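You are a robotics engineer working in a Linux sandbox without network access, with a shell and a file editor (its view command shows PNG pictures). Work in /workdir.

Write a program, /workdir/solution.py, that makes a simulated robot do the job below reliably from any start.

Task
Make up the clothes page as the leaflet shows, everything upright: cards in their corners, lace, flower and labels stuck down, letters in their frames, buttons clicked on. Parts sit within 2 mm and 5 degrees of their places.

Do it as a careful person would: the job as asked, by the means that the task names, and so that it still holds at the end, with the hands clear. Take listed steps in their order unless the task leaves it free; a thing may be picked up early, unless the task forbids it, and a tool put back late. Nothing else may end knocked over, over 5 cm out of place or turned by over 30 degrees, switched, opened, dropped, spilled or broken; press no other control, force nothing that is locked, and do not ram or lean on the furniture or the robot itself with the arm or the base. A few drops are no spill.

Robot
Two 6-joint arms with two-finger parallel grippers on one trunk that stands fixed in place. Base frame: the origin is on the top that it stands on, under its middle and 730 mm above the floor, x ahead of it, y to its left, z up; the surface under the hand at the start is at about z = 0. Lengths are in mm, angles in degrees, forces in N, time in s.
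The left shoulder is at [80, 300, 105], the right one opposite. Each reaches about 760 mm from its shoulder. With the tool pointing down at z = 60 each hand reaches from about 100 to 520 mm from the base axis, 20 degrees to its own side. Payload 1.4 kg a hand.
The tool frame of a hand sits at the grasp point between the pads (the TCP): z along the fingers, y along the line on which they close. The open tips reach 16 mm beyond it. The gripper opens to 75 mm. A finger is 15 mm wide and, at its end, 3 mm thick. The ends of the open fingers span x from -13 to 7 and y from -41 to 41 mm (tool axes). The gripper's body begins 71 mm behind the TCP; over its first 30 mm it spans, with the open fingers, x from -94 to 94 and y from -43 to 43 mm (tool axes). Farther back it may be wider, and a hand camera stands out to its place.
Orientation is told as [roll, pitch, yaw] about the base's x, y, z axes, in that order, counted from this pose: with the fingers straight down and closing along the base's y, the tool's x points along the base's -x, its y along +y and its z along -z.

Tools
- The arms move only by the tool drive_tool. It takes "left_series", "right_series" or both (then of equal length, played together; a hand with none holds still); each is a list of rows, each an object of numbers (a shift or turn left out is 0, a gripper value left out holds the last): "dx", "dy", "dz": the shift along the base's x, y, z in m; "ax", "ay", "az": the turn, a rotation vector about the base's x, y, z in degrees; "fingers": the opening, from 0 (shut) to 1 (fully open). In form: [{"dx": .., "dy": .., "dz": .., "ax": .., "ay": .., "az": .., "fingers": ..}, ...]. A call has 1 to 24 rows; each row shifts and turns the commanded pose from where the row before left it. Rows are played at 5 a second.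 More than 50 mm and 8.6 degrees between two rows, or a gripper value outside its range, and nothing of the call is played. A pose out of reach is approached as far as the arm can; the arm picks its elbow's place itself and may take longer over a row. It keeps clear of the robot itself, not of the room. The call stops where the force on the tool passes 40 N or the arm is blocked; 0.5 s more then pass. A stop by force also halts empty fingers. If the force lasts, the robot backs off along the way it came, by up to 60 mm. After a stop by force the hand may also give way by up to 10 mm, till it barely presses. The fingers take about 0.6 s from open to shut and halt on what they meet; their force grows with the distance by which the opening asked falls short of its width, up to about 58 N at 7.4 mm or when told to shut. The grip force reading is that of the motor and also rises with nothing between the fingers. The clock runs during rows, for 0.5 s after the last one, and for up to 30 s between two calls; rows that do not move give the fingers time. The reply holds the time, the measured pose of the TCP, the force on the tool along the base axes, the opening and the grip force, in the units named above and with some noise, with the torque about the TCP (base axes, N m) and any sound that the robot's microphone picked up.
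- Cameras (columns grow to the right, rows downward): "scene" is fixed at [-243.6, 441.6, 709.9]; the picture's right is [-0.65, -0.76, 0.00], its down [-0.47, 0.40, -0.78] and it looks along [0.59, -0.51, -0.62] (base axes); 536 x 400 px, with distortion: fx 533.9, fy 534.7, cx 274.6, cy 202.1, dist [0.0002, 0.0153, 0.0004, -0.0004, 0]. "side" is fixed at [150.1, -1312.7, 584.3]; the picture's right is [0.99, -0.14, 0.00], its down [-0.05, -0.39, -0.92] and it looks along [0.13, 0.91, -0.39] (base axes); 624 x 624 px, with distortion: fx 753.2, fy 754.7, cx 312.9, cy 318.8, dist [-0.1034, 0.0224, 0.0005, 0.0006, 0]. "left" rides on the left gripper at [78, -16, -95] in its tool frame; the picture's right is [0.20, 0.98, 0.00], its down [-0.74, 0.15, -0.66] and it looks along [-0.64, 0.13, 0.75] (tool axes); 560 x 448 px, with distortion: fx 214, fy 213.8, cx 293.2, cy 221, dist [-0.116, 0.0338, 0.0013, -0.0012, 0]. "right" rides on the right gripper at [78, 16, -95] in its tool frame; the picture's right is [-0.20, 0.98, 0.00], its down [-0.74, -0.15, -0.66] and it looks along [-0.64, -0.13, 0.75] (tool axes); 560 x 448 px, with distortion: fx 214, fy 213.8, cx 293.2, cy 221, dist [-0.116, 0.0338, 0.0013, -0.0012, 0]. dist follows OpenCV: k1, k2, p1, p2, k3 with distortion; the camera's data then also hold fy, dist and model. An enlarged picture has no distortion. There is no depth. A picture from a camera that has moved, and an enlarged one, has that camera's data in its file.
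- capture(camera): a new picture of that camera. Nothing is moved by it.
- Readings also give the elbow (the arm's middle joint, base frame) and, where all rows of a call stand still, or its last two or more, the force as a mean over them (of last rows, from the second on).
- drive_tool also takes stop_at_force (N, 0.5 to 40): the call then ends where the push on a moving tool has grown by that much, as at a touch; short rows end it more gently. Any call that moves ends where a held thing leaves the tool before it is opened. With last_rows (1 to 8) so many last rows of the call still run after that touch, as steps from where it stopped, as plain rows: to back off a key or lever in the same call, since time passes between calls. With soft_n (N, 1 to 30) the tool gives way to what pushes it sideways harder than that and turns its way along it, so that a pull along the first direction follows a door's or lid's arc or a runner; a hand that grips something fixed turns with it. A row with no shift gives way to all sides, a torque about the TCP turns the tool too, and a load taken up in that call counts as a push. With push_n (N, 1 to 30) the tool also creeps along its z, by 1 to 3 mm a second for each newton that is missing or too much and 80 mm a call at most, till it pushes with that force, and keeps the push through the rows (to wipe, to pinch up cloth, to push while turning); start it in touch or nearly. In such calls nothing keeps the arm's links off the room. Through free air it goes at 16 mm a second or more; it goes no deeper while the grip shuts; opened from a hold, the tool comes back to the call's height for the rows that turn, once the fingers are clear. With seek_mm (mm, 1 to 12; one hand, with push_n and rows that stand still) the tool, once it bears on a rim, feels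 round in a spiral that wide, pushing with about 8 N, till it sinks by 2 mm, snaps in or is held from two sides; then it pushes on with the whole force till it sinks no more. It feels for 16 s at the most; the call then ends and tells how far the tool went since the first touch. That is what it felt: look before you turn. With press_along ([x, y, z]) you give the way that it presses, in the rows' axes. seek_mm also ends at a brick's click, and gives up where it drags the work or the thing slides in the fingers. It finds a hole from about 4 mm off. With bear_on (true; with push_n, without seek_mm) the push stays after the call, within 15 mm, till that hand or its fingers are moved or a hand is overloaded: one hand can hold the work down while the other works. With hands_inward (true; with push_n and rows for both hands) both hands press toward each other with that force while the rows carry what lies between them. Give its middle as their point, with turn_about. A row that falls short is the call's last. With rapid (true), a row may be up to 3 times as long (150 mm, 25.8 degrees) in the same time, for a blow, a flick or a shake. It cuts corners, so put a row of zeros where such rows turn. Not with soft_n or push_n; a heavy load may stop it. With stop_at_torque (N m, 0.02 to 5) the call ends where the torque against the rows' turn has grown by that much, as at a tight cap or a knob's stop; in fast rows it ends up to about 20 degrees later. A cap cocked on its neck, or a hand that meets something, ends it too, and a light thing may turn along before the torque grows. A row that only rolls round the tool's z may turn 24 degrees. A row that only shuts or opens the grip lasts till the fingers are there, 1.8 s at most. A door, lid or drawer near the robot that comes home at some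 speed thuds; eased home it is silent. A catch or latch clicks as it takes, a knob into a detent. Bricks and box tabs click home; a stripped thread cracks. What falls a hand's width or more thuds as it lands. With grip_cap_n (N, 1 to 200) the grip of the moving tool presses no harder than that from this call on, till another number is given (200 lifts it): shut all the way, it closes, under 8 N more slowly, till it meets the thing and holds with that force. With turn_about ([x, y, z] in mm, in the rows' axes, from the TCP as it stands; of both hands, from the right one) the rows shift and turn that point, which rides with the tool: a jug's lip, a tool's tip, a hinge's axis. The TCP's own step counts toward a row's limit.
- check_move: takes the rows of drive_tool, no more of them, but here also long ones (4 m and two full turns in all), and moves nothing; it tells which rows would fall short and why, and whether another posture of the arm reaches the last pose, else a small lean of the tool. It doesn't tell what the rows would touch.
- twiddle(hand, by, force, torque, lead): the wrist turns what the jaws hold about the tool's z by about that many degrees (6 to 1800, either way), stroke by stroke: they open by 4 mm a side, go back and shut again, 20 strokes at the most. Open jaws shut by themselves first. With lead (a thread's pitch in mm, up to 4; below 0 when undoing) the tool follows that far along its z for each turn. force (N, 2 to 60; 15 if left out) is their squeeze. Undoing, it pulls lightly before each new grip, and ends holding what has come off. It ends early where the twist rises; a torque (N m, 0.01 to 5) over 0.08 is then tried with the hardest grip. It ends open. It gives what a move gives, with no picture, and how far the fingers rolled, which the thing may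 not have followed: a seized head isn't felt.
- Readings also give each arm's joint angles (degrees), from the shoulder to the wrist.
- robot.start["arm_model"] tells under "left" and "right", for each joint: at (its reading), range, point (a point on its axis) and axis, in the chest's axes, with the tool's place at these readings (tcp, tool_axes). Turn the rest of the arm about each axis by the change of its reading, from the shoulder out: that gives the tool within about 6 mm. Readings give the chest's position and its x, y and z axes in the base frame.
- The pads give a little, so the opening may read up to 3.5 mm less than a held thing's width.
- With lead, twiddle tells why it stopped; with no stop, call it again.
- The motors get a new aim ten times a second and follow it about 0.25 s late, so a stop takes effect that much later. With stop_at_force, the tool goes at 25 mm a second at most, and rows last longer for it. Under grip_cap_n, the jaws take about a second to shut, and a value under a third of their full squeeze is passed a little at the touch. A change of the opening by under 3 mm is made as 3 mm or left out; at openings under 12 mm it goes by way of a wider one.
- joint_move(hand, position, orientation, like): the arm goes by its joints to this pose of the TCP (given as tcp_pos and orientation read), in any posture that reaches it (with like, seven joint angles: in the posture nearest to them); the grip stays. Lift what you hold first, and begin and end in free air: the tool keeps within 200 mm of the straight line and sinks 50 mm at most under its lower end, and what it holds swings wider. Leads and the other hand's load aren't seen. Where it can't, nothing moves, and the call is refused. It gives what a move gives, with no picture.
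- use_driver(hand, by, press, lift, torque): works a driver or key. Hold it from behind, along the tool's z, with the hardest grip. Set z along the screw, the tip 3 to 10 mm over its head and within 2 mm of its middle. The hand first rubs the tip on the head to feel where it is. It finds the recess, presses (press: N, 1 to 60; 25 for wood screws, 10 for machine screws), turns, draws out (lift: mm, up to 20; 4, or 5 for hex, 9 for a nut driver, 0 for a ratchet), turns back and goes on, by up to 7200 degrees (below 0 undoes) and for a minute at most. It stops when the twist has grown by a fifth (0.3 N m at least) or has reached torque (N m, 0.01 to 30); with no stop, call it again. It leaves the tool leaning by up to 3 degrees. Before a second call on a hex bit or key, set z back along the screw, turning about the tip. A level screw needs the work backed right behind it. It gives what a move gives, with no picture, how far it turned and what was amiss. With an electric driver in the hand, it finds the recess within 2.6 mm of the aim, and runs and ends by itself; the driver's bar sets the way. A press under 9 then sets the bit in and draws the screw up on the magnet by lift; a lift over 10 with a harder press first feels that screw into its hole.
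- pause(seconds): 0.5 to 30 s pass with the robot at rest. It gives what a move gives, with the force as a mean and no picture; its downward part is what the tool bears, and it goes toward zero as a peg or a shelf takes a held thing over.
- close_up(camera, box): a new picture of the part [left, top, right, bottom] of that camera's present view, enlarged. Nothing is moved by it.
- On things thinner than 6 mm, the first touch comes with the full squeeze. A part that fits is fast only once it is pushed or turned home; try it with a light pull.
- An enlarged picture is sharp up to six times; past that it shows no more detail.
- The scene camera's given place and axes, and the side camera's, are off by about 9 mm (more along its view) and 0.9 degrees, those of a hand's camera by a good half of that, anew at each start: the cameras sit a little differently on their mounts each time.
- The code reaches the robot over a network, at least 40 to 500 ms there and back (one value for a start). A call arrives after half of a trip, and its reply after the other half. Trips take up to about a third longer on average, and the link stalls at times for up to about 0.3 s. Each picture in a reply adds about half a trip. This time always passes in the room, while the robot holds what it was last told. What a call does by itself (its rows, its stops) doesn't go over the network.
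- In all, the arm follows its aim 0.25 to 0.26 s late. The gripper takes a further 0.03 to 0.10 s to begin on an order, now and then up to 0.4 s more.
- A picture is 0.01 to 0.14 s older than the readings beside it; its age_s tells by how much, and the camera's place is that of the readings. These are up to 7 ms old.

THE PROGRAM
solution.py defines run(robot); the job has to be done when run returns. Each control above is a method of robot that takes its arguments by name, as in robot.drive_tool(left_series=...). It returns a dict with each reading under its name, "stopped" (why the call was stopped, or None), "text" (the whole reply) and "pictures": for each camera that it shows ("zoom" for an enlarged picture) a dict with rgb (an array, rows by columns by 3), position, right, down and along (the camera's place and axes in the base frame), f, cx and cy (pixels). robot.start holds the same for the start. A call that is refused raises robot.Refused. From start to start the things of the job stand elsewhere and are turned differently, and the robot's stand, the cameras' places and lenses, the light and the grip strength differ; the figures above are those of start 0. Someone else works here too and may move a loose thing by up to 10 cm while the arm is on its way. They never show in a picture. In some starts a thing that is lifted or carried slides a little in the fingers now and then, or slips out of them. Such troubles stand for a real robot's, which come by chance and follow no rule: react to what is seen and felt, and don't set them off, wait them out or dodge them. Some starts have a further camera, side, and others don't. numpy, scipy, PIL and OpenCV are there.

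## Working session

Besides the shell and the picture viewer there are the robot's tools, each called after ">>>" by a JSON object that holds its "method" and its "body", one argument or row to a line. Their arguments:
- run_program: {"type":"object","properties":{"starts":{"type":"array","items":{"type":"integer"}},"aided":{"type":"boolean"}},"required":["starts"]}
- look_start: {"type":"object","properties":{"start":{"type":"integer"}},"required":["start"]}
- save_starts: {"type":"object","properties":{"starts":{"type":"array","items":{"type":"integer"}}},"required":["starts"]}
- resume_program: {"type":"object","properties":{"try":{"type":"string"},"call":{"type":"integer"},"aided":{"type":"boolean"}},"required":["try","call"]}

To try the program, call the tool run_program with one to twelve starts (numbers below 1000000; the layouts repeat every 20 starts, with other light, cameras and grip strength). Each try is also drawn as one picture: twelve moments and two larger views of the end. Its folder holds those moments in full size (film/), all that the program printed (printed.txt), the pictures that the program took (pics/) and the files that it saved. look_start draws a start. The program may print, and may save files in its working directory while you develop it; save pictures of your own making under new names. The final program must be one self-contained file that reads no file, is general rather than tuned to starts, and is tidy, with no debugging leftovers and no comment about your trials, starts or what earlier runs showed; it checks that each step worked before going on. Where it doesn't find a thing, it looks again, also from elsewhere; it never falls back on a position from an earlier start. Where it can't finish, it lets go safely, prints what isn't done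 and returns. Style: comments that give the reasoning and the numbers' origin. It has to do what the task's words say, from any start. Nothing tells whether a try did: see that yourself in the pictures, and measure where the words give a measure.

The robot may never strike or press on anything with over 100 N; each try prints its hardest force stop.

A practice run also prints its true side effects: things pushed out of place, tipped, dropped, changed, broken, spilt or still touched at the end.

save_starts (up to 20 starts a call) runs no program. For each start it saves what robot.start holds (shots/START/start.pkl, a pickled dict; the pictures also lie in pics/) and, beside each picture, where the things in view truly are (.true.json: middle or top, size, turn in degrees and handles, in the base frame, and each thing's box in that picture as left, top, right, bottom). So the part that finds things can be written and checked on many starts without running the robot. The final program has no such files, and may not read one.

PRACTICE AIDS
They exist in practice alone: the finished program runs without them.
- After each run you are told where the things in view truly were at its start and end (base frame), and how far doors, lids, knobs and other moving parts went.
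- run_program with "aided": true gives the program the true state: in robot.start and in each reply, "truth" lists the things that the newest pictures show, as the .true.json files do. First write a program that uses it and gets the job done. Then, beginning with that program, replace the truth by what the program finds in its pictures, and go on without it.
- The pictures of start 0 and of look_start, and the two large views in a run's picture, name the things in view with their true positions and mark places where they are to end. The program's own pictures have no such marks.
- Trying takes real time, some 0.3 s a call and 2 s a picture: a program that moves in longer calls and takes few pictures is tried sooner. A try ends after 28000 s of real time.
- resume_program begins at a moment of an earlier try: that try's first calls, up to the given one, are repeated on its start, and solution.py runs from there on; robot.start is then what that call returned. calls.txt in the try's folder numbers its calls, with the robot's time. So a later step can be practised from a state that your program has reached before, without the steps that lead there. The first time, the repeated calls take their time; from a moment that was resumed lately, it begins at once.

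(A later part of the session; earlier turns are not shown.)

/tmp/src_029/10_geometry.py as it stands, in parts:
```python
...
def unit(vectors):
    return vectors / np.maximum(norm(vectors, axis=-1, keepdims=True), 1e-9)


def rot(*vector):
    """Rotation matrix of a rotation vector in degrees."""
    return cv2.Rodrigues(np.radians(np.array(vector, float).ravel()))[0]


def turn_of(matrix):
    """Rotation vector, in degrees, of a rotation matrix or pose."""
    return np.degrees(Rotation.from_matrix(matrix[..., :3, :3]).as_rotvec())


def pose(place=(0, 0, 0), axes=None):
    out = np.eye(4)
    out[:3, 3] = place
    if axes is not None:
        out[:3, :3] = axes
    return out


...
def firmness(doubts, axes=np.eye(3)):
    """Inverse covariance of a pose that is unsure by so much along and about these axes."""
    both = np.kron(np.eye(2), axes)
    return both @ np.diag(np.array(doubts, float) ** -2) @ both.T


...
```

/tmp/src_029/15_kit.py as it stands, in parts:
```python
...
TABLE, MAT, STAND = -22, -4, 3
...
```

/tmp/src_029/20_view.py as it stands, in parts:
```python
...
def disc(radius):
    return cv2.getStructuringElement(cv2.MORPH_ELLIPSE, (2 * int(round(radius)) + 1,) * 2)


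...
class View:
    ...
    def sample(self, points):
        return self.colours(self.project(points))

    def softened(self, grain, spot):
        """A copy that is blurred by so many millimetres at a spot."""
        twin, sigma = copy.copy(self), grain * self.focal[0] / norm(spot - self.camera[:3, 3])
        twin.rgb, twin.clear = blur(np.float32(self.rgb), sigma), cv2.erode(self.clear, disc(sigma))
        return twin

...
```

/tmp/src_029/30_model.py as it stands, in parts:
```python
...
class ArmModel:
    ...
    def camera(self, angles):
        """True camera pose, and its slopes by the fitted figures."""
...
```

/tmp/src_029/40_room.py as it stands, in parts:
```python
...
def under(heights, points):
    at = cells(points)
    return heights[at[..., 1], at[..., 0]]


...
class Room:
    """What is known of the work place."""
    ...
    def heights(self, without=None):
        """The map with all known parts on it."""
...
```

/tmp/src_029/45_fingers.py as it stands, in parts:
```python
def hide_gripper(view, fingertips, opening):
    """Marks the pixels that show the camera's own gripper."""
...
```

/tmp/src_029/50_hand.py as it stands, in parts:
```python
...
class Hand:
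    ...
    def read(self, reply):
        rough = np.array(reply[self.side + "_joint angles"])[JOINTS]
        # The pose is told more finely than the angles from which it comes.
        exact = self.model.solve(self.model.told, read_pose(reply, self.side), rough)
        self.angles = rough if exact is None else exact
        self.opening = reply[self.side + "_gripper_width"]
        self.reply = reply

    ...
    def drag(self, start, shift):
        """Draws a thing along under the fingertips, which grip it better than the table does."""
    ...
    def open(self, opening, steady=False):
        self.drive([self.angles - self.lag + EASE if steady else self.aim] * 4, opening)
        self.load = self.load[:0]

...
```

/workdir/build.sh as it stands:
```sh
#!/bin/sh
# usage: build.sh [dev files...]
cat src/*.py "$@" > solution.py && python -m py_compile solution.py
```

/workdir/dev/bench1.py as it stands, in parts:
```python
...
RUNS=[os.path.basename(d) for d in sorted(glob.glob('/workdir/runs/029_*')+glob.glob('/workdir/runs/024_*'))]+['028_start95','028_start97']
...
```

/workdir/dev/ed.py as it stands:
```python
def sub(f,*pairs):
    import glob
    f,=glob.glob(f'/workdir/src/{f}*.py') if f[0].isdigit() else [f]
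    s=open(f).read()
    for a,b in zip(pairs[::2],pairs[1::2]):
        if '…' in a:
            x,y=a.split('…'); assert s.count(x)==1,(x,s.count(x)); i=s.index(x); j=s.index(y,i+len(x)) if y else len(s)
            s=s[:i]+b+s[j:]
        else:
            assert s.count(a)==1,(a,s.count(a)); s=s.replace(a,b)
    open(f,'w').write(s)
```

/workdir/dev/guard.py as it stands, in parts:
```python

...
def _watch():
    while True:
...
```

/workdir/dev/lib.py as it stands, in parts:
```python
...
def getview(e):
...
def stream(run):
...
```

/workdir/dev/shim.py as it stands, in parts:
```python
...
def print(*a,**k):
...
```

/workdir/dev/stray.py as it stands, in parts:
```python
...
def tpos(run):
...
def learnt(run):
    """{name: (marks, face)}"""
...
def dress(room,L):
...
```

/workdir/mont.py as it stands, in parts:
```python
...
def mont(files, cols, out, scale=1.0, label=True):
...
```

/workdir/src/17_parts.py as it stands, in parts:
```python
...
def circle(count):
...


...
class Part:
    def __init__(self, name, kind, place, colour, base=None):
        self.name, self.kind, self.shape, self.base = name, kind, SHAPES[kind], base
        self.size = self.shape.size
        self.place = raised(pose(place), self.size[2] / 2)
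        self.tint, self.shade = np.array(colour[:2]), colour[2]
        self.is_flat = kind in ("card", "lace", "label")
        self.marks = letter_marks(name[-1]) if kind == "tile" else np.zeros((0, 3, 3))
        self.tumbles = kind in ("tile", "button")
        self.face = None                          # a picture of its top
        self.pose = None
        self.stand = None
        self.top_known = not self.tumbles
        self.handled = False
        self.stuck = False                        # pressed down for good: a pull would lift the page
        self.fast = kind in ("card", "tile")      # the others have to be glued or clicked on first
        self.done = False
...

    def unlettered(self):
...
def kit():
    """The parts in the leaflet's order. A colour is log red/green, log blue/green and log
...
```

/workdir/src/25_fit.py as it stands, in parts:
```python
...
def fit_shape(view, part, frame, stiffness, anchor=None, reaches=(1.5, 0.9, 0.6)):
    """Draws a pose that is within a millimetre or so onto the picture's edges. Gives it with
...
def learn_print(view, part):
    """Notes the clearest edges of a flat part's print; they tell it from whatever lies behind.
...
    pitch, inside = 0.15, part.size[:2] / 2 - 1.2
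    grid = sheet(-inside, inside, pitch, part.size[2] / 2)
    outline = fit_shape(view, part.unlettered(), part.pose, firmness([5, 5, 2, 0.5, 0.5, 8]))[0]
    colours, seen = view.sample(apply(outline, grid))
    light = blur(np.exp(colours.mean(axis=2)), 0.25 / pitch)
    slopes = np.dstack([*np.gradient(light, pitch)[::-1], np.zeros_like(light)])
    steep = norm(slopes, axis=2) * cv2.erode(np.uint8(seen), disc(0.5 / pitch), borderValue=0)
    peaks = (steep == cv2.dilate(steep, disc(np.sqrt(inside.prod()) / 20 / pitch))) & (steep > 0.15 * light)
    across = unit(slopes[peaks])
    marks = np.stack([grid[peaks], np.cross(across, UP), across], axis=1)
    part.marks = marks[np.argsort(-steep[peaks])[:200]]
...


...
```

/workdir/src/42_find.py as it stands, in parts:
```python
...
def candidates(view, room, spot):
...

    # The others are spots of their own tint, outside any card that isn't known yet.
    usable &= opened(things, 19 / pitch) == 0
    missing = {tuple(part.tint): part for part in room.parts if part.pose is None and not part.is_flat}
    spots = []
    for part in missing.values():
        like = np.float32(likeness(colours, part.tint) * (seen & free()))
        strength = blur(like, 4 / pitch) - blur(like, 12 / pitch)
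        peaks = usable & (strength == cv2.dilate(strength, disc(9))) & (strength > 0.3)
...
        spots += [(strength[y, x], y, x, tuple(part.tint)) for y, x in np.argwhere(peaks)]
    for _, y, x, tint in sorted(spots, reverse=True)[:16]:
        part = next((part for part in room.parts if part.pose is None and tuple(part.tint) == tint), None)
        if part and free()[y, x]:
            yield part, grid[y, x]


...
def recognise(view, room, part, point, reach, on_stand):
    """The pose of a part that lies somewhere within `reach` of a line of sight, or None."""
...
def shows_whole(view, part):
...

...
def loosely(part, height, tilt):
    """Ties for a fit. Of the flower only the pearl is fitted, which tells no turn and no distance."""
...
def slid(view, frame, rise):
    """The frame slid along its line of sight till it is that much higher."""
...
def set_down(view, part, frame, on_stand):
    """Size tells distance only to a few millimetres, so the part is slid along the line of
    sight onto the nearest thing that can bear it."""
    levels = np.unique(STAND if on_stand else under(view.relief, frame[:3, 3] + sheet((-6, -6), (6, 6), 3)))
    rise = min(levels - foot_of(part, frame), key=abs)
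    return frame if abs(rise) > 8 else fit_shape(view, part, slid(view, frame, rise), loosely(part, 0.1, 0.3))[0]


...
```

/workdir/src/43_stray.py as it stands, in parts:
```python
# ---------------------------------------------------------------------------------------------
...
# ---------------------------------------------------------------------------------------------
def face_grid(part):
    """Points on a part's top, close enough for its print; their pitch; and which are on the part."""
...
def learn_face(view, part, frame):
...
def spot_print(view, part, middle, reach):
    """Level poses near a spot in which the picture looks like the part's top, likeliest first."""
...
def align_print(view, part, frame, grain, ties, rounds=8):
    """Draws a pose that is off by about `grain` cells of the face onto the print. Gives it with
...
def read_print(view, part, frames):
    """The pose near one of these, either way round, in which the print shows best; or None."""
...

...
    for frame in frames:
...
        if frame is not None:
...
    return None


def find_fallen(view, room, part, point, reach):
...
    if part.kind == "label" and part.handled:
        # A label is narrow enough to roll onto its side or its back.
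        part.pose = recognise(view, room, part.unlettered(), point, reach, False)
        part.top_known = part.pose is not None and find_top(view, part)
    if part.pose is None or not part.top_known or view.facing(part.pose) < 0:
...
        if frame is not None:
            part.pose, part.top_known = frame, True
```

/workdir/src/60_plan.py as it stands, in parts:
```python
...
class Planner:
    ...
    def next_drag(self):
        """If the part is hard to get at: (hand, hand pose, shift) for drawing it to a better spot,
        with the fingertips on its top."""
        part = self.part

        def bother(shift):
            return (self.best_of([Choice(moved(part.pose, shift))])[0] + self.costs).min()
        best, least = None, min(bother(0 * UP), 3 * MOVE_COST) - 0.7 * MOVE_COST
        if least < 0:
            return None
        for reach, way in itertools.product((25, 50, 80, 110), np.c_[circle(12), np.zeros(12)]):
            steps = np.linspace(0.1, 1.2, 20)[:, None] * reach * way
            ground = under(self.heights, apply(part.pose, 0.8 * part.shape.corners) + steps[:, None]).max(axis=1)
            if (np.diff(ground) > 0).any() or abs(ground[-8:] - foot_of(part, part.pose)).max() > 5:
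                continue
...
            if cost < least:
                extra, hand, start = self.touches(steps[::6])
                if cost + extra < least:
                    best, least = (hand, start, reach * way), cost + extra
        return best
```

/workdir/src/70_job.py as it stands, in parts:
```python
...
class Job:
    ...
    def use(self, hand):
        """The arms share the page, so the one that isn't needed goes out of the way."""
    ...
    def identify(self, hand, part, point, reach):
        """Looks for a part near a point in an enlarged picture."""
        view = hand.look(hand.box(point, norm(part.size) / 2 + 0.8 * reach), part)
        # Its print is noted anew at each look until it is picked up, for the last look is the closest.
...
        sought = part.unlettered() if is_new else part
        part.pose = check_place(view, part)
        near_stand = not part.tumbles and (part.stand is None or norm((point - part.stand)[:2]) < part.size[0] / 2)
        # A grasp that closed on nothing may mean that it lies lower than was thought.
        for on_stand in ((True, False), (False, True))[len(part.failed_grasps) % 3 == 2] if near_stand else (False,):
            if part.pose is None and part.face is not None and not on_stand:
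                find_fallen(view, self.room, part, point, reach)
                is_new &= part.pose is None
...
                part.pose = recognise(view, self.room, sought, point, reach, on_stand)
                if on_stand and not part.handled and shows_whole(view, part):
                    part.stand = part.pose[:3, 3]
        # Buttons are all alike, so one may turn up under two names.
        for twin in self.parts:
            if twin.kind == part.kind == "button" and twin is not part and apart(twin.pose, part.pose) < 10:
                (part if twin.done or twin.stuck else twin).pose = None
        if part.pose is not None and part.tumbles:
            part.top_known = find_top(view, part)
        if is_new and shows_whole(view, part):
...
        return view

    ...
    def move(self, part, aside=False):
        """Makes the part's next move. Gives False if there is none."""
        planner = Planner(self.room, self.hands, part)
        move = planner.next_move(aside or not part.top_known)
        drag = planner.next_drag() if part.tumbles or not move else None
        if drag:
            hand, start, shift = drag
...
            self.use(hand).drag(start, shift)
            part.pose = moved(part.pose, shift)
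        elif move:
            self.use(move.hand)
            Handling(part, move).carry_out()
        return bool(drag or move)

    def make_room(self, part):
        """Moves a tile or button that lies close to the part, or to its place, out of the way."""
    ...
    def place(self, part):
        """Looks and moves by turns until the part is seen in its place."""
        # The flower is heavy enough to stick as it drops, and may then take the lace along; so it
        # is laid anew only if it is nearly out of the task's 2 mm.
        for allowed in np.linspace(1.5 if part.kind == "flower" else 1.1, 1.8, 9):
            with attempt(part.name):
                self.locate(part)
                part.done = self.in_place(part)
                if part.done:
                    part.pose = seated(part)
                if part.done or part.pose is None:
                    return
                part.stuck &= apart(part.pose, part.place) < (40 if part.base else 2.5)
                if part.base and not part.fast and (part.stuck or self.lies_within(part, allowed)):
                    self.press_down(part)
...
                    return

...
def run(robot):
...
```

```bash
cd /workdir && cp -r src /tmp/src_029 && cat > /tmp/e.py <<'EOF'
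exec(open('/workdir/dev/ed.py').read())
sub('43', '''def find_fallen(view, room, part, point, reach):
    """Sets the pose of a flat part whose print is known; to None if it doesn't show."""
''', '''def read_petals(view, room, part, frames):
    """The upright flower's pose near one of these, or None. Its petals repeat every 72 degrees,
    so of five turns that look alike the least one counts."""
    for frame in frames:
        frame = recognise(view, room, part, frame[:3, 3], 5, False)
        if frame is not None:
            soft, ties = view.softened(face_grid(part)[1] / 2, frame[:3, 3]), firmness([0.5, 0.5, 0.05, 0.1, 0.1, 15])
            fits = [align_print(soft, part, frame @ pose(axes=rot(0, 0, yaw)), 1.5, ties) for yaw in range(-30, 31, 15)]
            turned, match = max(fits, key=lambda fit: fit[1])
            if match > 0.3:
                return pose(frame[:3, 3], turned[:3, :3])
    return None


def find_fallen(view, room, part, point, reach):
    """Sets the pose of a part whose face is known; to None if it doesn't show."""
''',
'''        frame = read_print(view, part, spot_print(view, part, point, reach + 10)[:2])
''', '''        frames = spot_print(view, part, point, reach + 10)[:2]
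        frame = read_print(view, part, frames) if part.is_flat else read_petals(view, room, part, frames)
''',
'# A flat part that has fallen may lie askew on anything, so it is sought by its print', '# What has fallen may lie askew on anything, so it is sought by the picture of its face')
sub('70', '''        is_new = part.is_flat and (part.face is None or not part.handled)
''', '''        is_new = not part.tumbles and (part.face is None or not part.handled)
''',
'''            if part.pose is None and (is_new or not part.is_flat):
''', '''            if part.pose is None and (is_new or part.tumbles or (on_stand and not part.is_flat)):
''',
'''        if is_new and shows_whole(view, part):
            learn_print(view, part)
''', '''        if is_new and shows_whole(view, part):
            learn_face(view, part, learn_print(view, part) if part.is_flat else part.pose)
''',
'''            self.use(hand).drag(start, shift)
''', '''            part.drags.append(unit(shift))
            self.use(hand).drag(start, shift)
''',
'''                elif part.stuck or not (self.move(part) or self.make_room(part)):
''', '''                elif part.stuck or len(part.failed_grasps) > 7 or not (self.move(part) or self.make_room(part)):
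''')
sub('25', '''    learn_face(view, part, outline)
''', '''    return outline
''', '''    """Notes the clearest edges of a flat part's print; they tell it from whatever lies behind."""''',
'''    """Notes the clearest edges of a flat part's print; they tell it from whatever lies behind.
    Gives the pose in which they were noted."""''')
sub('17', '''        self.failed_grasps = []
''', '''        self.failed_grasps, self.drags = [], []
''')
sub('60', '''            cost = bother(reach * way) + reach / 100
''', '''            # If it is still hard to get at, an earlier drag along this way did not do.
            cost = bother(reach * way) + reach / 100 + 5 * sum(way @ earlier > 0.8 for earlier in part.drags)
''')
sub('42', '''        peaks = usable & (strength == cv2.dilate(strength, disc(9))) & (strength > 0.3)
''', '''        peaks = usable & (strength == cv2.dilate(strength, disc(9))) & (strength > 0.3)
        # Off the mat, a fold of the cloth could pass for the flower's ragged outline.
        peaks &= (under(room.floor, grid) > TABLE) | part.tumbles
''')
EOF
python /tmp/e.py && sed -i 's/p.pose=F; learn_print(v,p);/p.pose=F; learn_face(v,p,learn_print(v,p));/' dev/stray.py && ./build.sh && cat dev/lib.py | head -30 && cat > /tmp/t6.py <<'EOF'
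__name__='x'
exec(open('/workdir/dev/bench1.py').read()); __name__='__main__'
def g(run):
    o=[]; L=learnt(run); Y=tpos(run); P=kit(); room=Room(P); dress(room,L); p=P[5]; nw=0; rng=np.random.default_rng(0)
    for e in stream(run):
        if e['kind']!='pic' or e['tag'][0] in('ready','outfit card','floral card','style card','brands card'): continue
        t=[t for t in e['truth'] or [] if t['name']=='peach flower']
        if not t or t[0]['centre'][2]>40: continue
        t=t[0]; c=np.array([Y-t['centre'][1],t['centre'][0]-336.5,t['centre'][2]-22.]); v=getview(e); hide_gripper(v,e['tips'],e['w']); s=unit(v.camera[:3,3]-c)
        if not v.sample(c+np.c_[14*circle(6),np.zeros(6)])[1].all() or s[2]<.64 or v.distortion.any() or v.focal[0]<450 or 20<e['w']<45: continue
        for q,F in zip(P,e['poses']): q.pose=F
        p.pose=None; v.relief=room.heights(p); t0=time.time()
        find_fallen(v,room,p,c+np.r_[rng.uniform(-8,8,2),0],14); F=p.pose
        err=None if F is None else np.round(np.r_[F[:3,3]-c,(turn_of(F)[2]-t['yaw']-90+36)%72-36],1)
        o.append((run[-3:],e['n'],t['tilt'],c.round(),round(np.degrees(np.arccos(s[2]))),err,round(time.time()-t0,1)))
    return o
with Pool(8) as P: R=sum(P.map(g,RUNS[:-2],1),[])
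up=[x for x in R if x[2]<10]; ok=[x for x in up if x[5] is not None and (abs(x[5])<(4,4,2,5)).all()]
print(len(ok),len(up),np.percentile([abs(x[5][3]) for x in ok],(50,90)),np.mean([x[6] for x in R]))
for x in [x for x in up if not any(x is y for y in ok)][:25]: print(*x)
print()
for x in [x for x in R if x[2]>=10][:15]: print(*x)
EOF
timeout 550 python /tmp/t6.py
```

```text
import os
os.environ['OMP_NUM_THREADS']=os.environ['OPENBLAS_NUM_THREADS']='1'
import sys, glob, pickle, time, json; sys.path[:0]=['/workdir/dev','/workdir']
for f in sorted(glob.glob('/workdir/src/*.py')): exec(compile(open(f).read(),f,'exec'))
from mont import mont
for f in glob.glob('/workdir/v/a.png'): os.remove(f)
from vis0 import grid as gridlab, save, load
np.set_printoptions(precision=2, suppress=True, linewidth=170)
def start(i): return pickle.load(open(f'/workdir/shots/{i}/start.pkl','rb'))
def orth(v,F,x0,x1,y0,y1,res,step=None,lab=1,gain=1):
    o=cv2.remap(v.rgb,np.float32(v.project(apply(F,sheet((x0,y0),(x1,y1),res)[::-1]))),None,cv2.INTER_CUBIC)
    o=np.clip(o*float(gain),0,255).astype(np.uint8)
    return gridlab(o,x0,y1,res,step,lab) if step else o
def M(ims,cols,out='a.png',scale=1.0): mont([np.ascontiguousarray(i[...,::-1]) for i in ims],cols,'/workdir/v/'+out,scale)
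def views7():
    log=load('007_start0'); S=start(0); E=pickle.load(open('/workdir/dev/err0.pkl','rb')); V={}; models={}
    for s in E: models[s]=ArmModel(S,s); models[s].errors=E[s]
    for k,e in enumerate(log):
        if e['kind']!='pic': continue
        m=models[e['side']]; q=m.solve(m.told,camera_pose(e['pic'])@inverse(m.mount),e['q']); c,sl=m.camera(q); v=View(e['pic'],c)
        v.n=fit_dots(v,find_dots(v,104),np.linalg.inv(m.scatter(sl))); v.e=e; V[k]=v
        if e['tag']=='n': last=v
        elif not v.n and last.n: v.camera=last.camera
    return V,models
def getview(e):
    v=View.__new__(View); v.__dict__.update(e['view']); v.rgb=cv2.imdecode(v.rgb,1); v.clear=np.ones(v.rgb.shape[:2],np.uint8); v.e=e; v.relief=FLOOR; return v
FLOOR=Room([]).floor
S10=(1,2,6,7,9,12,14,16,18)
def pics(run,*t): return [getview(e) for e in load(run) if e['kind']=='pic' and tuple(e['tag'][:len(t)])==t]
def truth(s):
30 40 [0.1  2.73] 1.1382978723404258
t61 339 0 [11. 26. 17.] 20 [-3.1 -2.5 -9.  -0.3] 1.3
t62 413 0 [10. 28. 17.] 20 [-3.3 -3.2 -9.  -0.6] 2.7
t65 391 0 [11. 26. 17.] 20 [-2.   2.3 -8.9  2.7] 1.3
t66 360 0 [11. 28. 17.] 22 [-3.3  1.5 -8.7  0.6] 1.2
t67 303 0 [-195.  -78.   11.] 44 [-7.2  2.2 -7.   1.9] 3.0
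t67 367 0 [12. 26. 17.] 22 [-2.6  1.  -8.7  0.8] 1.4
103 454 0 [-125.  -20.    4.] 47 [  0.6  -1.4   0.  -31.7] 1.3
103 482 0 [12. 26. 17.] 20 [ 3.   1.2 -9.1 -5.9] 0.7
103 491 0 [12. 26. 17.] 21 [ 3.5  0.8 -9.4 -7.1] 0.6
104 554 0 [11. 28. 17.] 20 [-1.4  2.1 -8.7  2.5] 0.3

107 487 180 [-153.  -58.    4.] 11 None 0.2
107 496 180 [-153.  -58.    4.] 38 None 0.2
107 526 180 [-153.  -58.    4.] 8 None 0.2
107 537 180 [-153.  -58.    4.] 41 None 0.2
107 586 180 [-153.  -58.    4.] 46 None 0.2
107 587 180 [-153.  -58.    4.] 46 None 0.2
107 593 180 [-153.  -58.    4.] 10 None 0.1
```

```bash
cd /workdir && cat > /tmp/e.py <<'EOF'
exec(open('/workdir/dev/ed.py').read())
sub('42', '''    return frame if abs(rise) > 8 else fit_shape(view, part, slid(view, frame, rise), loosely(part, 0.1, 0.3))[0]
''', '''    if abs(rise) > (12 if part.kind == "flower" else 8):
        return frame
    return fit_shape(view, part, slid(view, frame, rise), loosely(part, 0.1, 0.3))[0]
''')
EOF
python /tmp/e.py && timeout 550 python /tmp/t6.py | head -8 && ./build.sh dev/guard.py dev/shim.py
```

```text
38 40 [0.65 2.76] 0.8914893617021279
t67 303 0 [-195.  -78.   11.] 44 [-7.2  2.2 -7.   1.9] 2.3
103 454 0 [-125.  -20.    4.] 47 [  0.6  -1.4   0.  -31.7] 1.0

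107 487 180 [-153.  -58.    4.] 11 None 0.1
107 496 180 [-153.  -58.    4.] 38 None 0.1
107 526 180 [-153.  -58.    4.] 8 None 0.1
107 537 180 [-153.  -58.    4.] 41 None 0.1
```

>>> {"method": "run_program", "body": {
  "starts": [110,111,112,113,114,115,116,117],
  "aided": true
}}

```text
start 110: the program ran to its end; ended at 1672 s after 901 calls; force stops 0; side effects: none; picture: runs/030_start110/film.png
truly, at the start (base frame, mm): outfit card middle [453.0, 135.0, 28.0], turned -90.0 degrees; floral card middle [353.0, 260.0, 28.0], turned -90.0 degrees; style card middle [353.0, 135.0, 28.0], turned -90.0 degrees; brands card middle [453.0, 260.0, 28.0], turned -90.0 degrees; lace trim middle [258.0, 240.0, 27.0], turned -90.0 degrees; peach flower middle [258.0, 125.0, 33.0], turned -90.0 degrees; clothing label middle [338.0, -330.0, 28.0], turned -90.0 degrees; clothing label middle [338.0, -415.0, 28.0], turned -90.0 degrees; clothing label middle [338.0, -245.0, 28.0], turned -90.0 degrees; letter tile middle [375.0, -298.0, 24.0], turned 51.0 degrees; letter tile middle [525.0, -445.0, 9.0], turned 91.0 degrees; letter tile middle [540.0, -362.0, 6.0], turned -69.0 degrees; letter tile middle [493.0, -120.0, 24.0], turned -16.0 degrees; letter tile middle [458.0, -366.0, 24.0], turned -61.0 degrees; letter tile middle [481.0, -184.0, 24.0], turned 158.0 degrees; letter tile middle [494.0, -307.0, 24.0], turned 55.0 degrees
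truly, at the end (base frame, mm): outfit card middle [363.0, -12.0, 25.0], turned -90.0 degrees; floral card middle [363.0, -99.0, 25.0], turned -90.0 degrees; style card middle [283.0, -12.0, 25.0], turned -90.0 degrees; brands card middle [283.0, -98.0, 25.0], turned -90.0 degrees; lace trim middle [363.0, -98.0, 29.0], turned -90.0 degrees; peach flower middle [364.0, -80.0, 39.0], turned -90.0 degrees; clothing label middle [300.0, -90.0, 30.0], turned -90.0 degrees; clothing label middle [283.0, -90.0, 30.0], turned -90.0 degrees; clothing label middle [266.0, -90.0, 30.0], turned -90.0 degrees; letter tile middle [418.0, 5.0, 28.0], turned -90.0 degrees; letter tile middle [417.0, -20.0, 28.0], turned -90.0 degrees; letter tile middle [418.0, -45.0, 28.0], turned -90.0 degrees; letter tile middle [418.0, -70.0, 28.0], turned -90.0 degrees; letter tile middle [417.0, -95.0, 28.0], turned -90.0 degrees; letter tile middle [418.0, -120.0, 28.0], turned -90.0 degrees; letter tile middle [417.0, -144.0, 28.0], turned -90.0 degrees
The page is made up.
calls 901 cpu 89 wall 1698 MB 298

start 111: the program ran to its end; ended at 1549 s after 805 calls; force stops 0; side effects: none; picture: runs/030_start111/film.png
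truly, at the start (base frame, mm): outfit card middle [453.0, 135.0, 28.0], turned -90.0 degrees; floral card middle [353.0, 260.0, 28.0], turned -90.0 degrees; style card middle [353.0, 135.0, 28.0], turned -90.0 degrees; brands card middle [453.0, 260.0, 28.0], turned -90.0 degrees; lace trim middle [258.0, 240.0, 27.0], turned -90.0 degrees; peach flower middle [258.0, 125.0, 33.0], turned -90.0 degrees; clothing label middle [338.0, -330.0, 28.0], turned -90.0 degrees; clothing label middle [338.0, -415.0, 28.0], turned -90.0 degrees; clothing label middle [338.0, -245.0, 28.0], turned -90.0 degrees; letter tile middle [422.0, -352.0, 24.0], turned 103.0 degrees; letter tile middle [507.0, -423.0, 24.0], turned -46.0 degrees; letter tile middle [510.0, -361.0, 24.0], turned 82.0 degrees; letter tile middle [476.0, 27.0, 24.0], turned 14.0 degrees; letter tile middle [438.0, -445.0, 24.0], turned 31.0 degrees; letter tile middle [478.0, -195.0, 24.0], turned -9.0 degrees; letter tile middle [397.0, -455.0, 24.0], turned 51.0 degrees
truly, at the end (base frame, mm): outfit card middle [363.0, -12.0, 25.0], turned -90.0 degrees; floral card middle [363.0, -98.0, 25.0], turned -90.0 degrees; style card middle [283.0, -12.0, 25.0], turned -90.0 degrees; brands card middle [283.0, -99.0, 25.0], turned -90.0 degrees; lace trim middle [364.0, -98.0, 29.0], turned -90.0 degrees; peach flower middle [364.0, -81.0, 39.0], turned -90.0 degrees; clothing label middle [300.0, -91.0, 30.0], turned -89.0 degrees; clothing label middle [282.0, -91.0, 30.0], turned -91.0 degrees; clothing label middle [266.0, -90.0, 30.0], turned -90.0 degrees; letter tile middle [417.0, 5.0, 28.0], turned -90.0 degrees; letter tile middle [418.0, -19.0, 28.0], turned -90.0 degrees; letter tile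 middle [418.0, -45.0, 28.0], turned -90.0 degrees; letter tile middle [418.0, -69.0, 28.0], turned -90.0 degrees; letter tile middle [418.0, -94.0, 28.0], turned -90.0 degrees; letter tile middle [417.0, -120.0, 28.0], turned -90.0 degrees; letter tile middle [418.0, -144.0, 28.0], turned -90.0 degrees
The page is made up.
calls 805 cpu 64 wall 1603 MB 298

start 112: the program ran to its end; ended at 1811 s after 872 calls; force stops 0; side effects: none; picture: runs/030_start112/film.png
truly, at the start (base frame, mm): outfit card middle [453.0, 85.0, 28.0], turned -90.0 degrees; floral card middle [353.0, 210.0, 28.0], turned -90.0 degrees; style card middle [353.0, 85.0, 28.0], turned -90.0 degrees; brands card middle [453.0, 210.0, 28.0], turned -90.0 degrees; lace trim middle [258.0, 190.0, 27.0], turned -90.0 degrees; peach flower middle [258.0, 75.0, 33.0], turned -90.0 degrees; clothing label middle [338.0, -380.0, 28.0], turned -90.0 degrees; clothing label middle [338.0, -465.0, 28.0], turned -90.0 degrees; clothing label middle [338.0, -295.0, 28.0], turned -90.0 degrees; letter tile middle [463.0, -501.0, 24.0], turned -127.0 degrees; letter tile middle [455.0, -440.0, 24.0], turned -119.0 degrees; letter tile middle [412.0, -369.0, 24.0], turned -55.0 degrees; letter tile middle [464.0, -88.0, 24.0], turned -65.0 degrees; letter tile middle [536.0, -509.0, 9.0], turned 69.0 degrees; letter tile middle [478.0, -14.0, 24.0], turned 12.0 degrees; letter tile middle [423.0, -499.0, 24.0], turned 81.0 degrees
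truly, at the end (base frame, mm): outfit card middle [363.0, -63.0, 25.0], turned -90.0 degrees; floral card middle [363.0, -149.0, 25.0], turned -90.0 degrees; style card middle [283.0, -62.0, 25.0], turned -90.0 degrees; brands card middle [283.0, -150.0, 25.0], turned -90.0 degrees; lace trim middle [364.0, -149.0, 29.0], turned -90.0 degrees; peach flower middle [364.0, -131.0, 39.0], turned -90.0 degrees; clothing label middle [301.0, -141.0, 30.0], turned -90.0 degrees; clothing label middle [283.0, -142.0, 30.0], turned -90.0 degrees; clothing label middle [266.0, -141.0, 30.0], turned -90.0 degrees; letter tile middle [417.0, -45.0, 28.0], turned -90.0 degrees; letter tile middle [417.0, -70.0, 28.0], turned -90.0 degrees; letter tile middle [417.0, -94.0, 28.0], turned -90.0 degrees; letter tile middle [418.0, -120.0, 28.0], turned -90.0 degrees; letter tile middle [417.0, -145.0, 28.0], turned -90.0 degrees; letter tile middle [417.0, -170.0, 28.0], turned -90.0 degrees; letter tile middle [418.0, -195.0, 28.0], turned -90.0 degrees
The page is made up.
calls 872 cpu 92 wall 1796 MB 338

start 113: the program ran to its end; ended at 1693 s after 923 calls; force stops 0; side effects: none; picture: runs/030_start113/film.png
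truly, at the start (base frame, mm): outfit card middle [453.0, 185.0, 28.0], turned -90.0 degrees; floral card middle [353.0, 310.0, 28.0], turned -90.0 degrees; style card middle [353.0, 185.0, 28.0], turned -90.0 degrees; brands card middle [453.0, 310.0, 28.0], turned -90.0 degrees; lace trim middle [258.0, 290.0, 27.0], turned -90.0 degrees; peach flower middle [258.0, 175.0, 33.0], turned -90.0 degrees; clothing label middle [338.0, -280.0, 28.0], turned -90.0 degrees; clothing label middle [338.0, -365.0, 28.0], turned -90.0 degrees; clothing label middle [338.0, -195.0, 28.0], turned -90.0 degrees; letter tile middle [445.0, -353.0, 24.0], turned 30.0 degrees; letter tile middle [441.0, -291.0, 24.0], turned -32.0 degrees; letter tile middle [465.0, -405.0, 24.0], turned 10.0 degrees; letter tile middle [491.0, -64.0, 24.0], turned -80.0 degrees; letter tile middle [382.0, -390.0, 24.0], turned -127.0 degrees; letter tile middle [438.0, -147.0, 24.0], turned -103.0 degrees; letter tile middle [431.0, -406.0, 24.0], turned -76.0 degrees
truly, at the end (base frame, mm): outfit card middle [363.0, 37.0, 25.0], turned -90.0 degrees; floral card middle [363.0, -49.0, 25.0], turned -90.0 degrees; style card middle [283.0, 37.0, 25.0], turned -90.0 degrees; brands card middle [283.0, -49.0, 25.0], turned -90.0 degrees; lace trim middle [363.0, -49.0, 29.0], turned -90.0 degrees; peach flower middle [363.0, -31.0, 39.0], turned -90.0 degrees; clothing label middle [300.0, -41.0, 30.0], turned -90.0 degrees; clothing label middle [282.0, -41.0, 30.0], turned -90.0 degrees; clothing label middle [266.0, -40.0, 30.0], turned -90.0 degrees; letter tile middle [417.0, 55.0, 28.0], turned -89.0 degrees; letter tile middle [418.0, 30.0, 28.0], turned -90.0 degrees; letter tile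 middle [418.0, 5.0, 28.0], turned -90.0 degrees; letter tile middle [417.0, -20.0, 28.0], turned -90.0 degrees; letter tile middle [417.0, -45.0, 28.0], turned -90.0 degrees; letter tile middle [417.0, -70.0, 28.0], turned -90.0 degrees; letter tile middle [417.0, -95.0, 28.0], turned -90.0 degrees
The page is made up.
calls 923 cpu 105 wall 1703 MB 301

start 114: the program ran to its end; ended at 1734 s after 868 calls; force stops 0; side effects: none; picture: runs/030_start114/film.png
truly, at the start (base frame, mm): outfit card middle [453.0, 135.0, 28.0], turned -90.0 degrees; floral card middle [353.0, 260.0, 28.0], turned -90.0 degrees; style card middle [353.0, 135.0, 28.0], turned -90.0 degrees; brands card middle [453.0, 260.0, 28.0], turned -90.0 degrees; lace trim middle [258.0, 240.0, 27.0], turned -90.0 degrees; peach flower middle [258.0, 125.0, 33.0], turned -90.0 degrees; clothing label middle [338.0, -330.0, 28.0], turned -90.0 degrees; clothing label middle [338.0, -415.0, 28.0], turned -90.0 degrees; clothing label middle [338.0, -245.0, 28.0], turned -90.0 degrees; letter tile middle [371.0, -307.0, 24.0], turned -23.0 degrees; letter tile middle [387.0, -451.0, 24.0], turned -12.0 degrees; letter tile middle [502.0, -407.0, 24.0], turned -90.0 degrees; letter tile middle [472.0, -27.0, 24.0], turned 134.0 degrees; letter tile middle [317.0, -470.0, 10.0], turned -90.0 degrees; letter tile middle [476.0, -121.0, 24.0], turned 170.0 degrees; letter tile middle [456.0, -481.0, 9.0], turned -35.0 degrees
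truly, at the end (base frame, mm): outfit card middle [363.0, -12.0, 25.0], turned -90.0 degrees; floral card middle [363.0, -99.0, 25.0], turned -90.0 degrees; style card middle [283.0, -12.0, 25.0], turned -90.0 degrees; brands card middle [283.0, -99.0, 25.0], turned -90.0 degrees; lace trim middle [363.0, -100.0, 29.0], turned -90.0 degrees; peach flower middle [363.0, -81.0, 39.0], turned -90.0 degrees; clothing label middle [300.0, -91.0, 30.0], turned -90.0 degrees; clothing label middle [283.0, -91.0, 30.0], turned -90.0 degrees; clothing label middle [266.0, -91.0, 30.0], turned -90.0 degrees; letter tile middle [418.0, 5.0, 28.0], turned -90.0 degrees; letter tile middle [418.0, -20.0, 28.0], turned -90.0 degrees; letter tile middle [417.0, -45.0, 28.0], turned -90.0 degrees; letter tile middle [417.0, -69.0, 28.0], turned -90.0 degrees; letter tile middle [417.0, -95.0, 28.0], turned -90.0 degrees; letter tile middle [417.0, -120.0, 28.0], turned -90.0 degrees; letter tile middle [417.0, -145.0, 28.0], turned -90.0 degrees
The page is made up.
calls 868 cpu 75 wall 1766 MB 295

start 115: the program ran to its end; ended at 1510 s after 870 calls; force stops 0; side effects: none; picture: runs/030_start115/film.png
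truly, at the start (base frame, mm): outfit card middle [453.0, 85.0, 28.0], turned -90.0 degrees; floral card middle [353.0, 210.0, 28.0], turned -90.0 degrees; style card middle [353.0, 85.0, 28.0], turned -90.0 degrees; brands card middle [453.0, 210.0, 28.0], turned -90.0 degrees; lace trim middle [258.0, 190.0, 27.0], turned -90.0 degrees; peach flower middle [258.0, 75.0, 33.0], turned -90.0 degrees; clothing label middle [338.0, -380.0, 28.0], turned -90.0 degrees; clothing label middle [338.0, -465.0, 28.0], turned -90.0 degrees; clothing label middle [338.0, -295.0, 28.0], turned -90.0 degrees; letter tile middle [377.0, -367.0, 24.0], turned -135.0 degrees; letter tile middle [463.0, -370.0, 24.0], turned -95.0 degrees; letter tile middle [503.0, -507.0, 24.0], turned 119.0 degrees; letter tile middle [479.0, -157.0, 24.0], turned -132.0 degrees; letter tile middle [542.0, -376.0, 6.0], turned 96.0 degrees; letter tile middle [400.0, -287.0, 24.0], turned 26.0 degrees; letter tile middle [479.0, -539.0, 6.0], turned -51.0 degrees
truly, at the end (base frame, mm): outfit card middle [363.0, -63.0, 25.0], turned -90.0 degrees; floral card middle [363.0, -149.0, 25.0], turned -90.0 degrees; style card middle [283.0, -63.0, 25.0], turned -90.0 degrees; brands card middle [283.0, -150.0, 25.0], turned -90.0 degrees; lace trim middle [363.0, -149.0, 29.0], turned -90.0 degrees; peach flower middle [362.0, -132.0, 39.0], turned -90.0 degrees; clothing label middle [299.0, -141.0, 30.0], turned -90.0 degrees; clothing label middle [283.0, -141.0, 30.0], turned -90.0 degrees; clothing label middle [266.0, -141.0, 30.0], turned -90.0 degrees; letter tile middle [417.0, -45.0, 28.0], turned -90.0 degrees; letter tile middle [417.0, -71.0, 28.0], turned -90.0 degrees; letter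 tile middle [418.0, -96.0, 28.0], turned -90.0 degrees; letter tile middle [417.0, -121.0, 28.0], turned -90.0 degrees; letter tile middle [417.0, -145.0, 28.0], turned -90.0 degrees; letter tile middle [417.0, -170.0, 28.0], turned -90.0 degrees; letter tile middle [417.0, -196.0, 28.0], turned -90.0 degrees
The page is made up.
calls 870 cpu 100 wall 1582 MB 297

start 116: the program ran to its end; ended at 1504 s after 876 calls; force stops 0; side effects: none; picture: runs/030_start116/film.png
truly, at the start (base frame, mm): outfit card middle [453.0, 185.0, 28.0], turned -90.0 degrees; floral card middle [353.0, 310.0, 28.0], turned -90.0 degrees; style card middle [353.0, 185.0, 28.0], turned -90.0 degrees; brands card middle [453.0, 310.0, 28.0], turned -90.0 degrees; lace trim middle [258.0, 290.0, 27.0], turned -90.0 degrees; peach flower middle [258.0, 175.0, 33.0], turned -90.0 degrees; clothing label middle [338.0, -280.0, 28.0], turned -90.0 degrees; clothing label middle [338.0, -365.0, 28.0], turned -90.0 degrees; clothing label middle [338.0, -195.0, 28.0], turned -90.0 degrees; letter tile middle [447.0, -430.0, 9.0], turned 169.0 degrees; letter tile middle [520.0, -418.0, 6.0], turned -147.0 degrees; letter tile middle [450.0, -285.0, 24.0], turned 128.0 degrees; letter tile middle [467.0, -26.0, 24.0], turned 10.0 degrees; letter tile middle [394.0, -305.0, 24.0], turned -145.0 degrees; letter tile middle [373.0, -200.0, 24.0], turned -78.0 degrees; letter tile middle [429.0, -452.0, 6.0], turned 72.0 degrees
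truly, at the end (base frame, mm): outfit card middle [363.0, 38.0, 25.0], turned -90.0 degrees; floral card middle [363.0, -48.0, 25.0], turned -90.0 degrees; style card middle [283.0, 38.0, 25.0], turned -90.0 degrees; brands card middle [283.0, -49.0, 25.0], turned -90.0 degrees; lace trim middle [364.0, -48.0, 29.0], turned -90.0 degrees; peach flower middle [363.0, -31.0, 39.0], turned -90.0 degrees; clothing label middle [300.0, -42.0, 30.0], turned -89.0 degrees; clothing label middle [283.0, -40.0, 30.0], turned -90.0 degrees; clothing label middle [266.0, -41.0, 30.0], turned -90.0 degrees; letter tile middle [417.0, 55.0, 28.0], turned -90.0 degrees; letter tile middle [418.0, 30.0, 28.0], turned -90.0 degrees; letter tile middle [418.0, 5.0, 28.0], turned -90.0 degrees; letter tile middle [418.0, -20.0, 28.0], turned -90.0 degrees; letter tile middle [417.0, -45.0, 28.0], turned -90.0 degrees; letter tile middle [417.0, -70.0, 28.0], turned -90.0 degrees; letter tile middle [417.0, -95.0, 28.0], turned -90.0 degrees
The page is made up.
calls 876 cpu 86 wall 1558 MB 298

start 117: the program ran to its end; ended at 1431 s after 824 calls; force stops 0; side effects: none; picture: runs/030_start117/film.png
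truly, at the start (base frame, mm): outfit card middle [453.0, 135.0, 28.0], turned -90.0 degrees; floral card middle [353.0, 260.0, 28.0], turned -90.0 degrees; style card middle [353.0, 135.0, 28.0], turned -90.0 degrees; brands card middle [453.0, 260.0, 28.0], turned -90.0 degrees; lace trim middle [258.0, 240.0, 27.0], turned -90.0 degrees; peach flower middle [258.0, 125.0, 33.0], turned -90.0 degrees; clothing label middle [338.0, -330.0, 28.0], turned -90.0 degrees; clothing label middle [338.0, -415.0, 28.0], turned -90.0 degrees; clothing label middle [338.0, -245.0, 28.0], turned -90.0 degrees; letter tile middle [419.0, -392.0, 24.0], turned 173.0 degrees; letter tile middle [305.0, -454.0, 24.0], turned 35.0 degrees; letter tile middle [459.0, -334.0, 24.0], turned 176.0 degrees; letter tile middle [491.0, -162.0, 24.0], turned -58.0 degrees; letter tile middle [372.0, -350.0, 24.0], turned -139.0 degrees; letter tile middle [444.0, -281.0, 24.0], turned 162.0 degrees; letter tile middle [504.0, -445.0, 24.0], turned 155.0 degrees
truly, at the end (base frame, mm): outfit card middle [363.0, -13.0, 25.0], turned -90.0 degrees; floral card middle [363.0, -100.0, 25.0], turned -90.0 degrees; style card middle [283.0, -12.0, 25.0], turned -90.0 degrees; brands card middle [283.0, -99.0, 25.0], turned -90.0 degrees; lace trim middle [364.0, -98.0, 29.0], turned -90.0 degrees; peach flower middle [364.0, -81.0, 39.0], turned -89.0 degrees; clothing label middle [300.0, -91.0, 30.0], turned -90.0 degrees; clothing label middle [283.0, -91.0, 30.0], turned -91.0 degrees; clothing label middle [266.0, -90.0, 30.0], turned -90.0 degrees; letter tile middle [418.0, 5.0, 28.0], turned -90.0 degrees; letter tile middle [418.0, -20.0, 28.0], turned -90.0 degrees; letter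 tile middle [417.0, -45.0, 28.0], turned -90.0 degrees; letter tile middle [417.0, -70.0, 28.0], turned -90.0 degrees; letter tile middle [418.0, -95.0, 28.0], turned -90.0 degrees; letter tile middle [417.0, -120.0, 28.0], turned -90.0 degrees; letter tile middle [417.0, -145.0, 28.0], turned -90.0 degrees
The page is made up.
calls 824 cpu 64 wall 1566 MB 293
```

```bash
cd /workdir && cp -r src /tmp/src_030 && ./sm 030 && python dev/final.py 030 && python - <<'EOF'
import sys,glob,cv2; sys.path.insert(0,'/workdir/dev')
from mont import mont
mont([cv2.imread(f) for f in sorted(glob.glob('/workdir/runs/030_*/end.png'))],4,'/workdir/v/a.png',0.8)
EOF
```

```text
== 030_start110 moves 26
847 DRAG ('button 4',) right [ 259.5 -151.3 -12. ] [ 0. 0. -1.] [110. 0. 0.]
894 OVER ['letter T']
898 The page is made up.
== 030_start111 moves 23
244 lace: (left hand): the held thing left the tool
802 The page is made up.
== 030_start112 moves 26
252 lace: (right hand): the held thing left the tool
599 letter H: (right hand): the held thing left the tool
787 button 4: the fingers do not get round it
807 button 4: (right hand): the held thing left the tool
826 button 4: the fingers do not get round it
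865 OVER ['letter S']
869 The page is made up.
== 030_start113 moves 28
750 DRAG ('button 3',) right [ 131.4 -139.7 -6. ] [ 0. 0. -1.] [-21.7 -12.5 0. ]
810 button 3: (right hand): the held thing left the tool
920 The page is made up.
== 030_start114 moves 25
865 The page is made up.
== 030_start115 moves 28
732 button 3: the fingers closed to 0.0 mm on its 16.0 mm
738 DRAG ('button 3',) right [ 194. -165.3 -10.5] [ 0. -0.2 -1. ] [80. 0. 0.]
774 button 3: it is not where it was seen
867 The page is made up.
== 030_start116 moves 28
730 button 1: it is not where it was seen
873 The page is made up.
== 030_start117 moves 21
817 OVER ['letter H']
821 The page is made up.
outfit card  8 mean [-0.52 -0.19] laid [0.7  0.76 0.78] end [0.67 0.74 0.76] rel [0.67 0.74 0.76] shift [0.08 0.13 0.14]
floral card  8 mean [-0.06 -0.25] laid [0.52 0.71 0.81] end [0.53 0.63 0.66] rel [0.53 0.63 0.66] shift [0.43 0.78 0.87]
style card   8 mean [-0.53  0.03] laid [0.49 0.63 0.67] end [0.56 0.69 0.75] rel [0.56 0.69 0.75] shift [0.1  0.24 0.31]
brands card  8 mean [-0.12 -0.45] laid [0.65 0.95 0.98] end [0.6  0.79 0.89] rel [0.6  0.79 0.89] shift [0.71 1.01 1.03]
lace         8 mean [-0.14 -0.23] laid [0.52 0.84 1.04] end [0.47 0.87 1.07] rel [0.46 1.11 1.24] shift [0.29 0.67 0.85]
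flower       8 mean [-0.03 -0.21] laid [0.52 1.2  1.38] end [0.43 1.1  1.29] rel [0.55 0.9  1.08] shift [0.32 0.49 0.55]
label        24 mean [-0.14 -0.59] laid [0.7  1.04 1.21] end [0.81 1.22 1.41] rel [0.49 0.68 0.99] shift [0.34 0.89 0.98]
```

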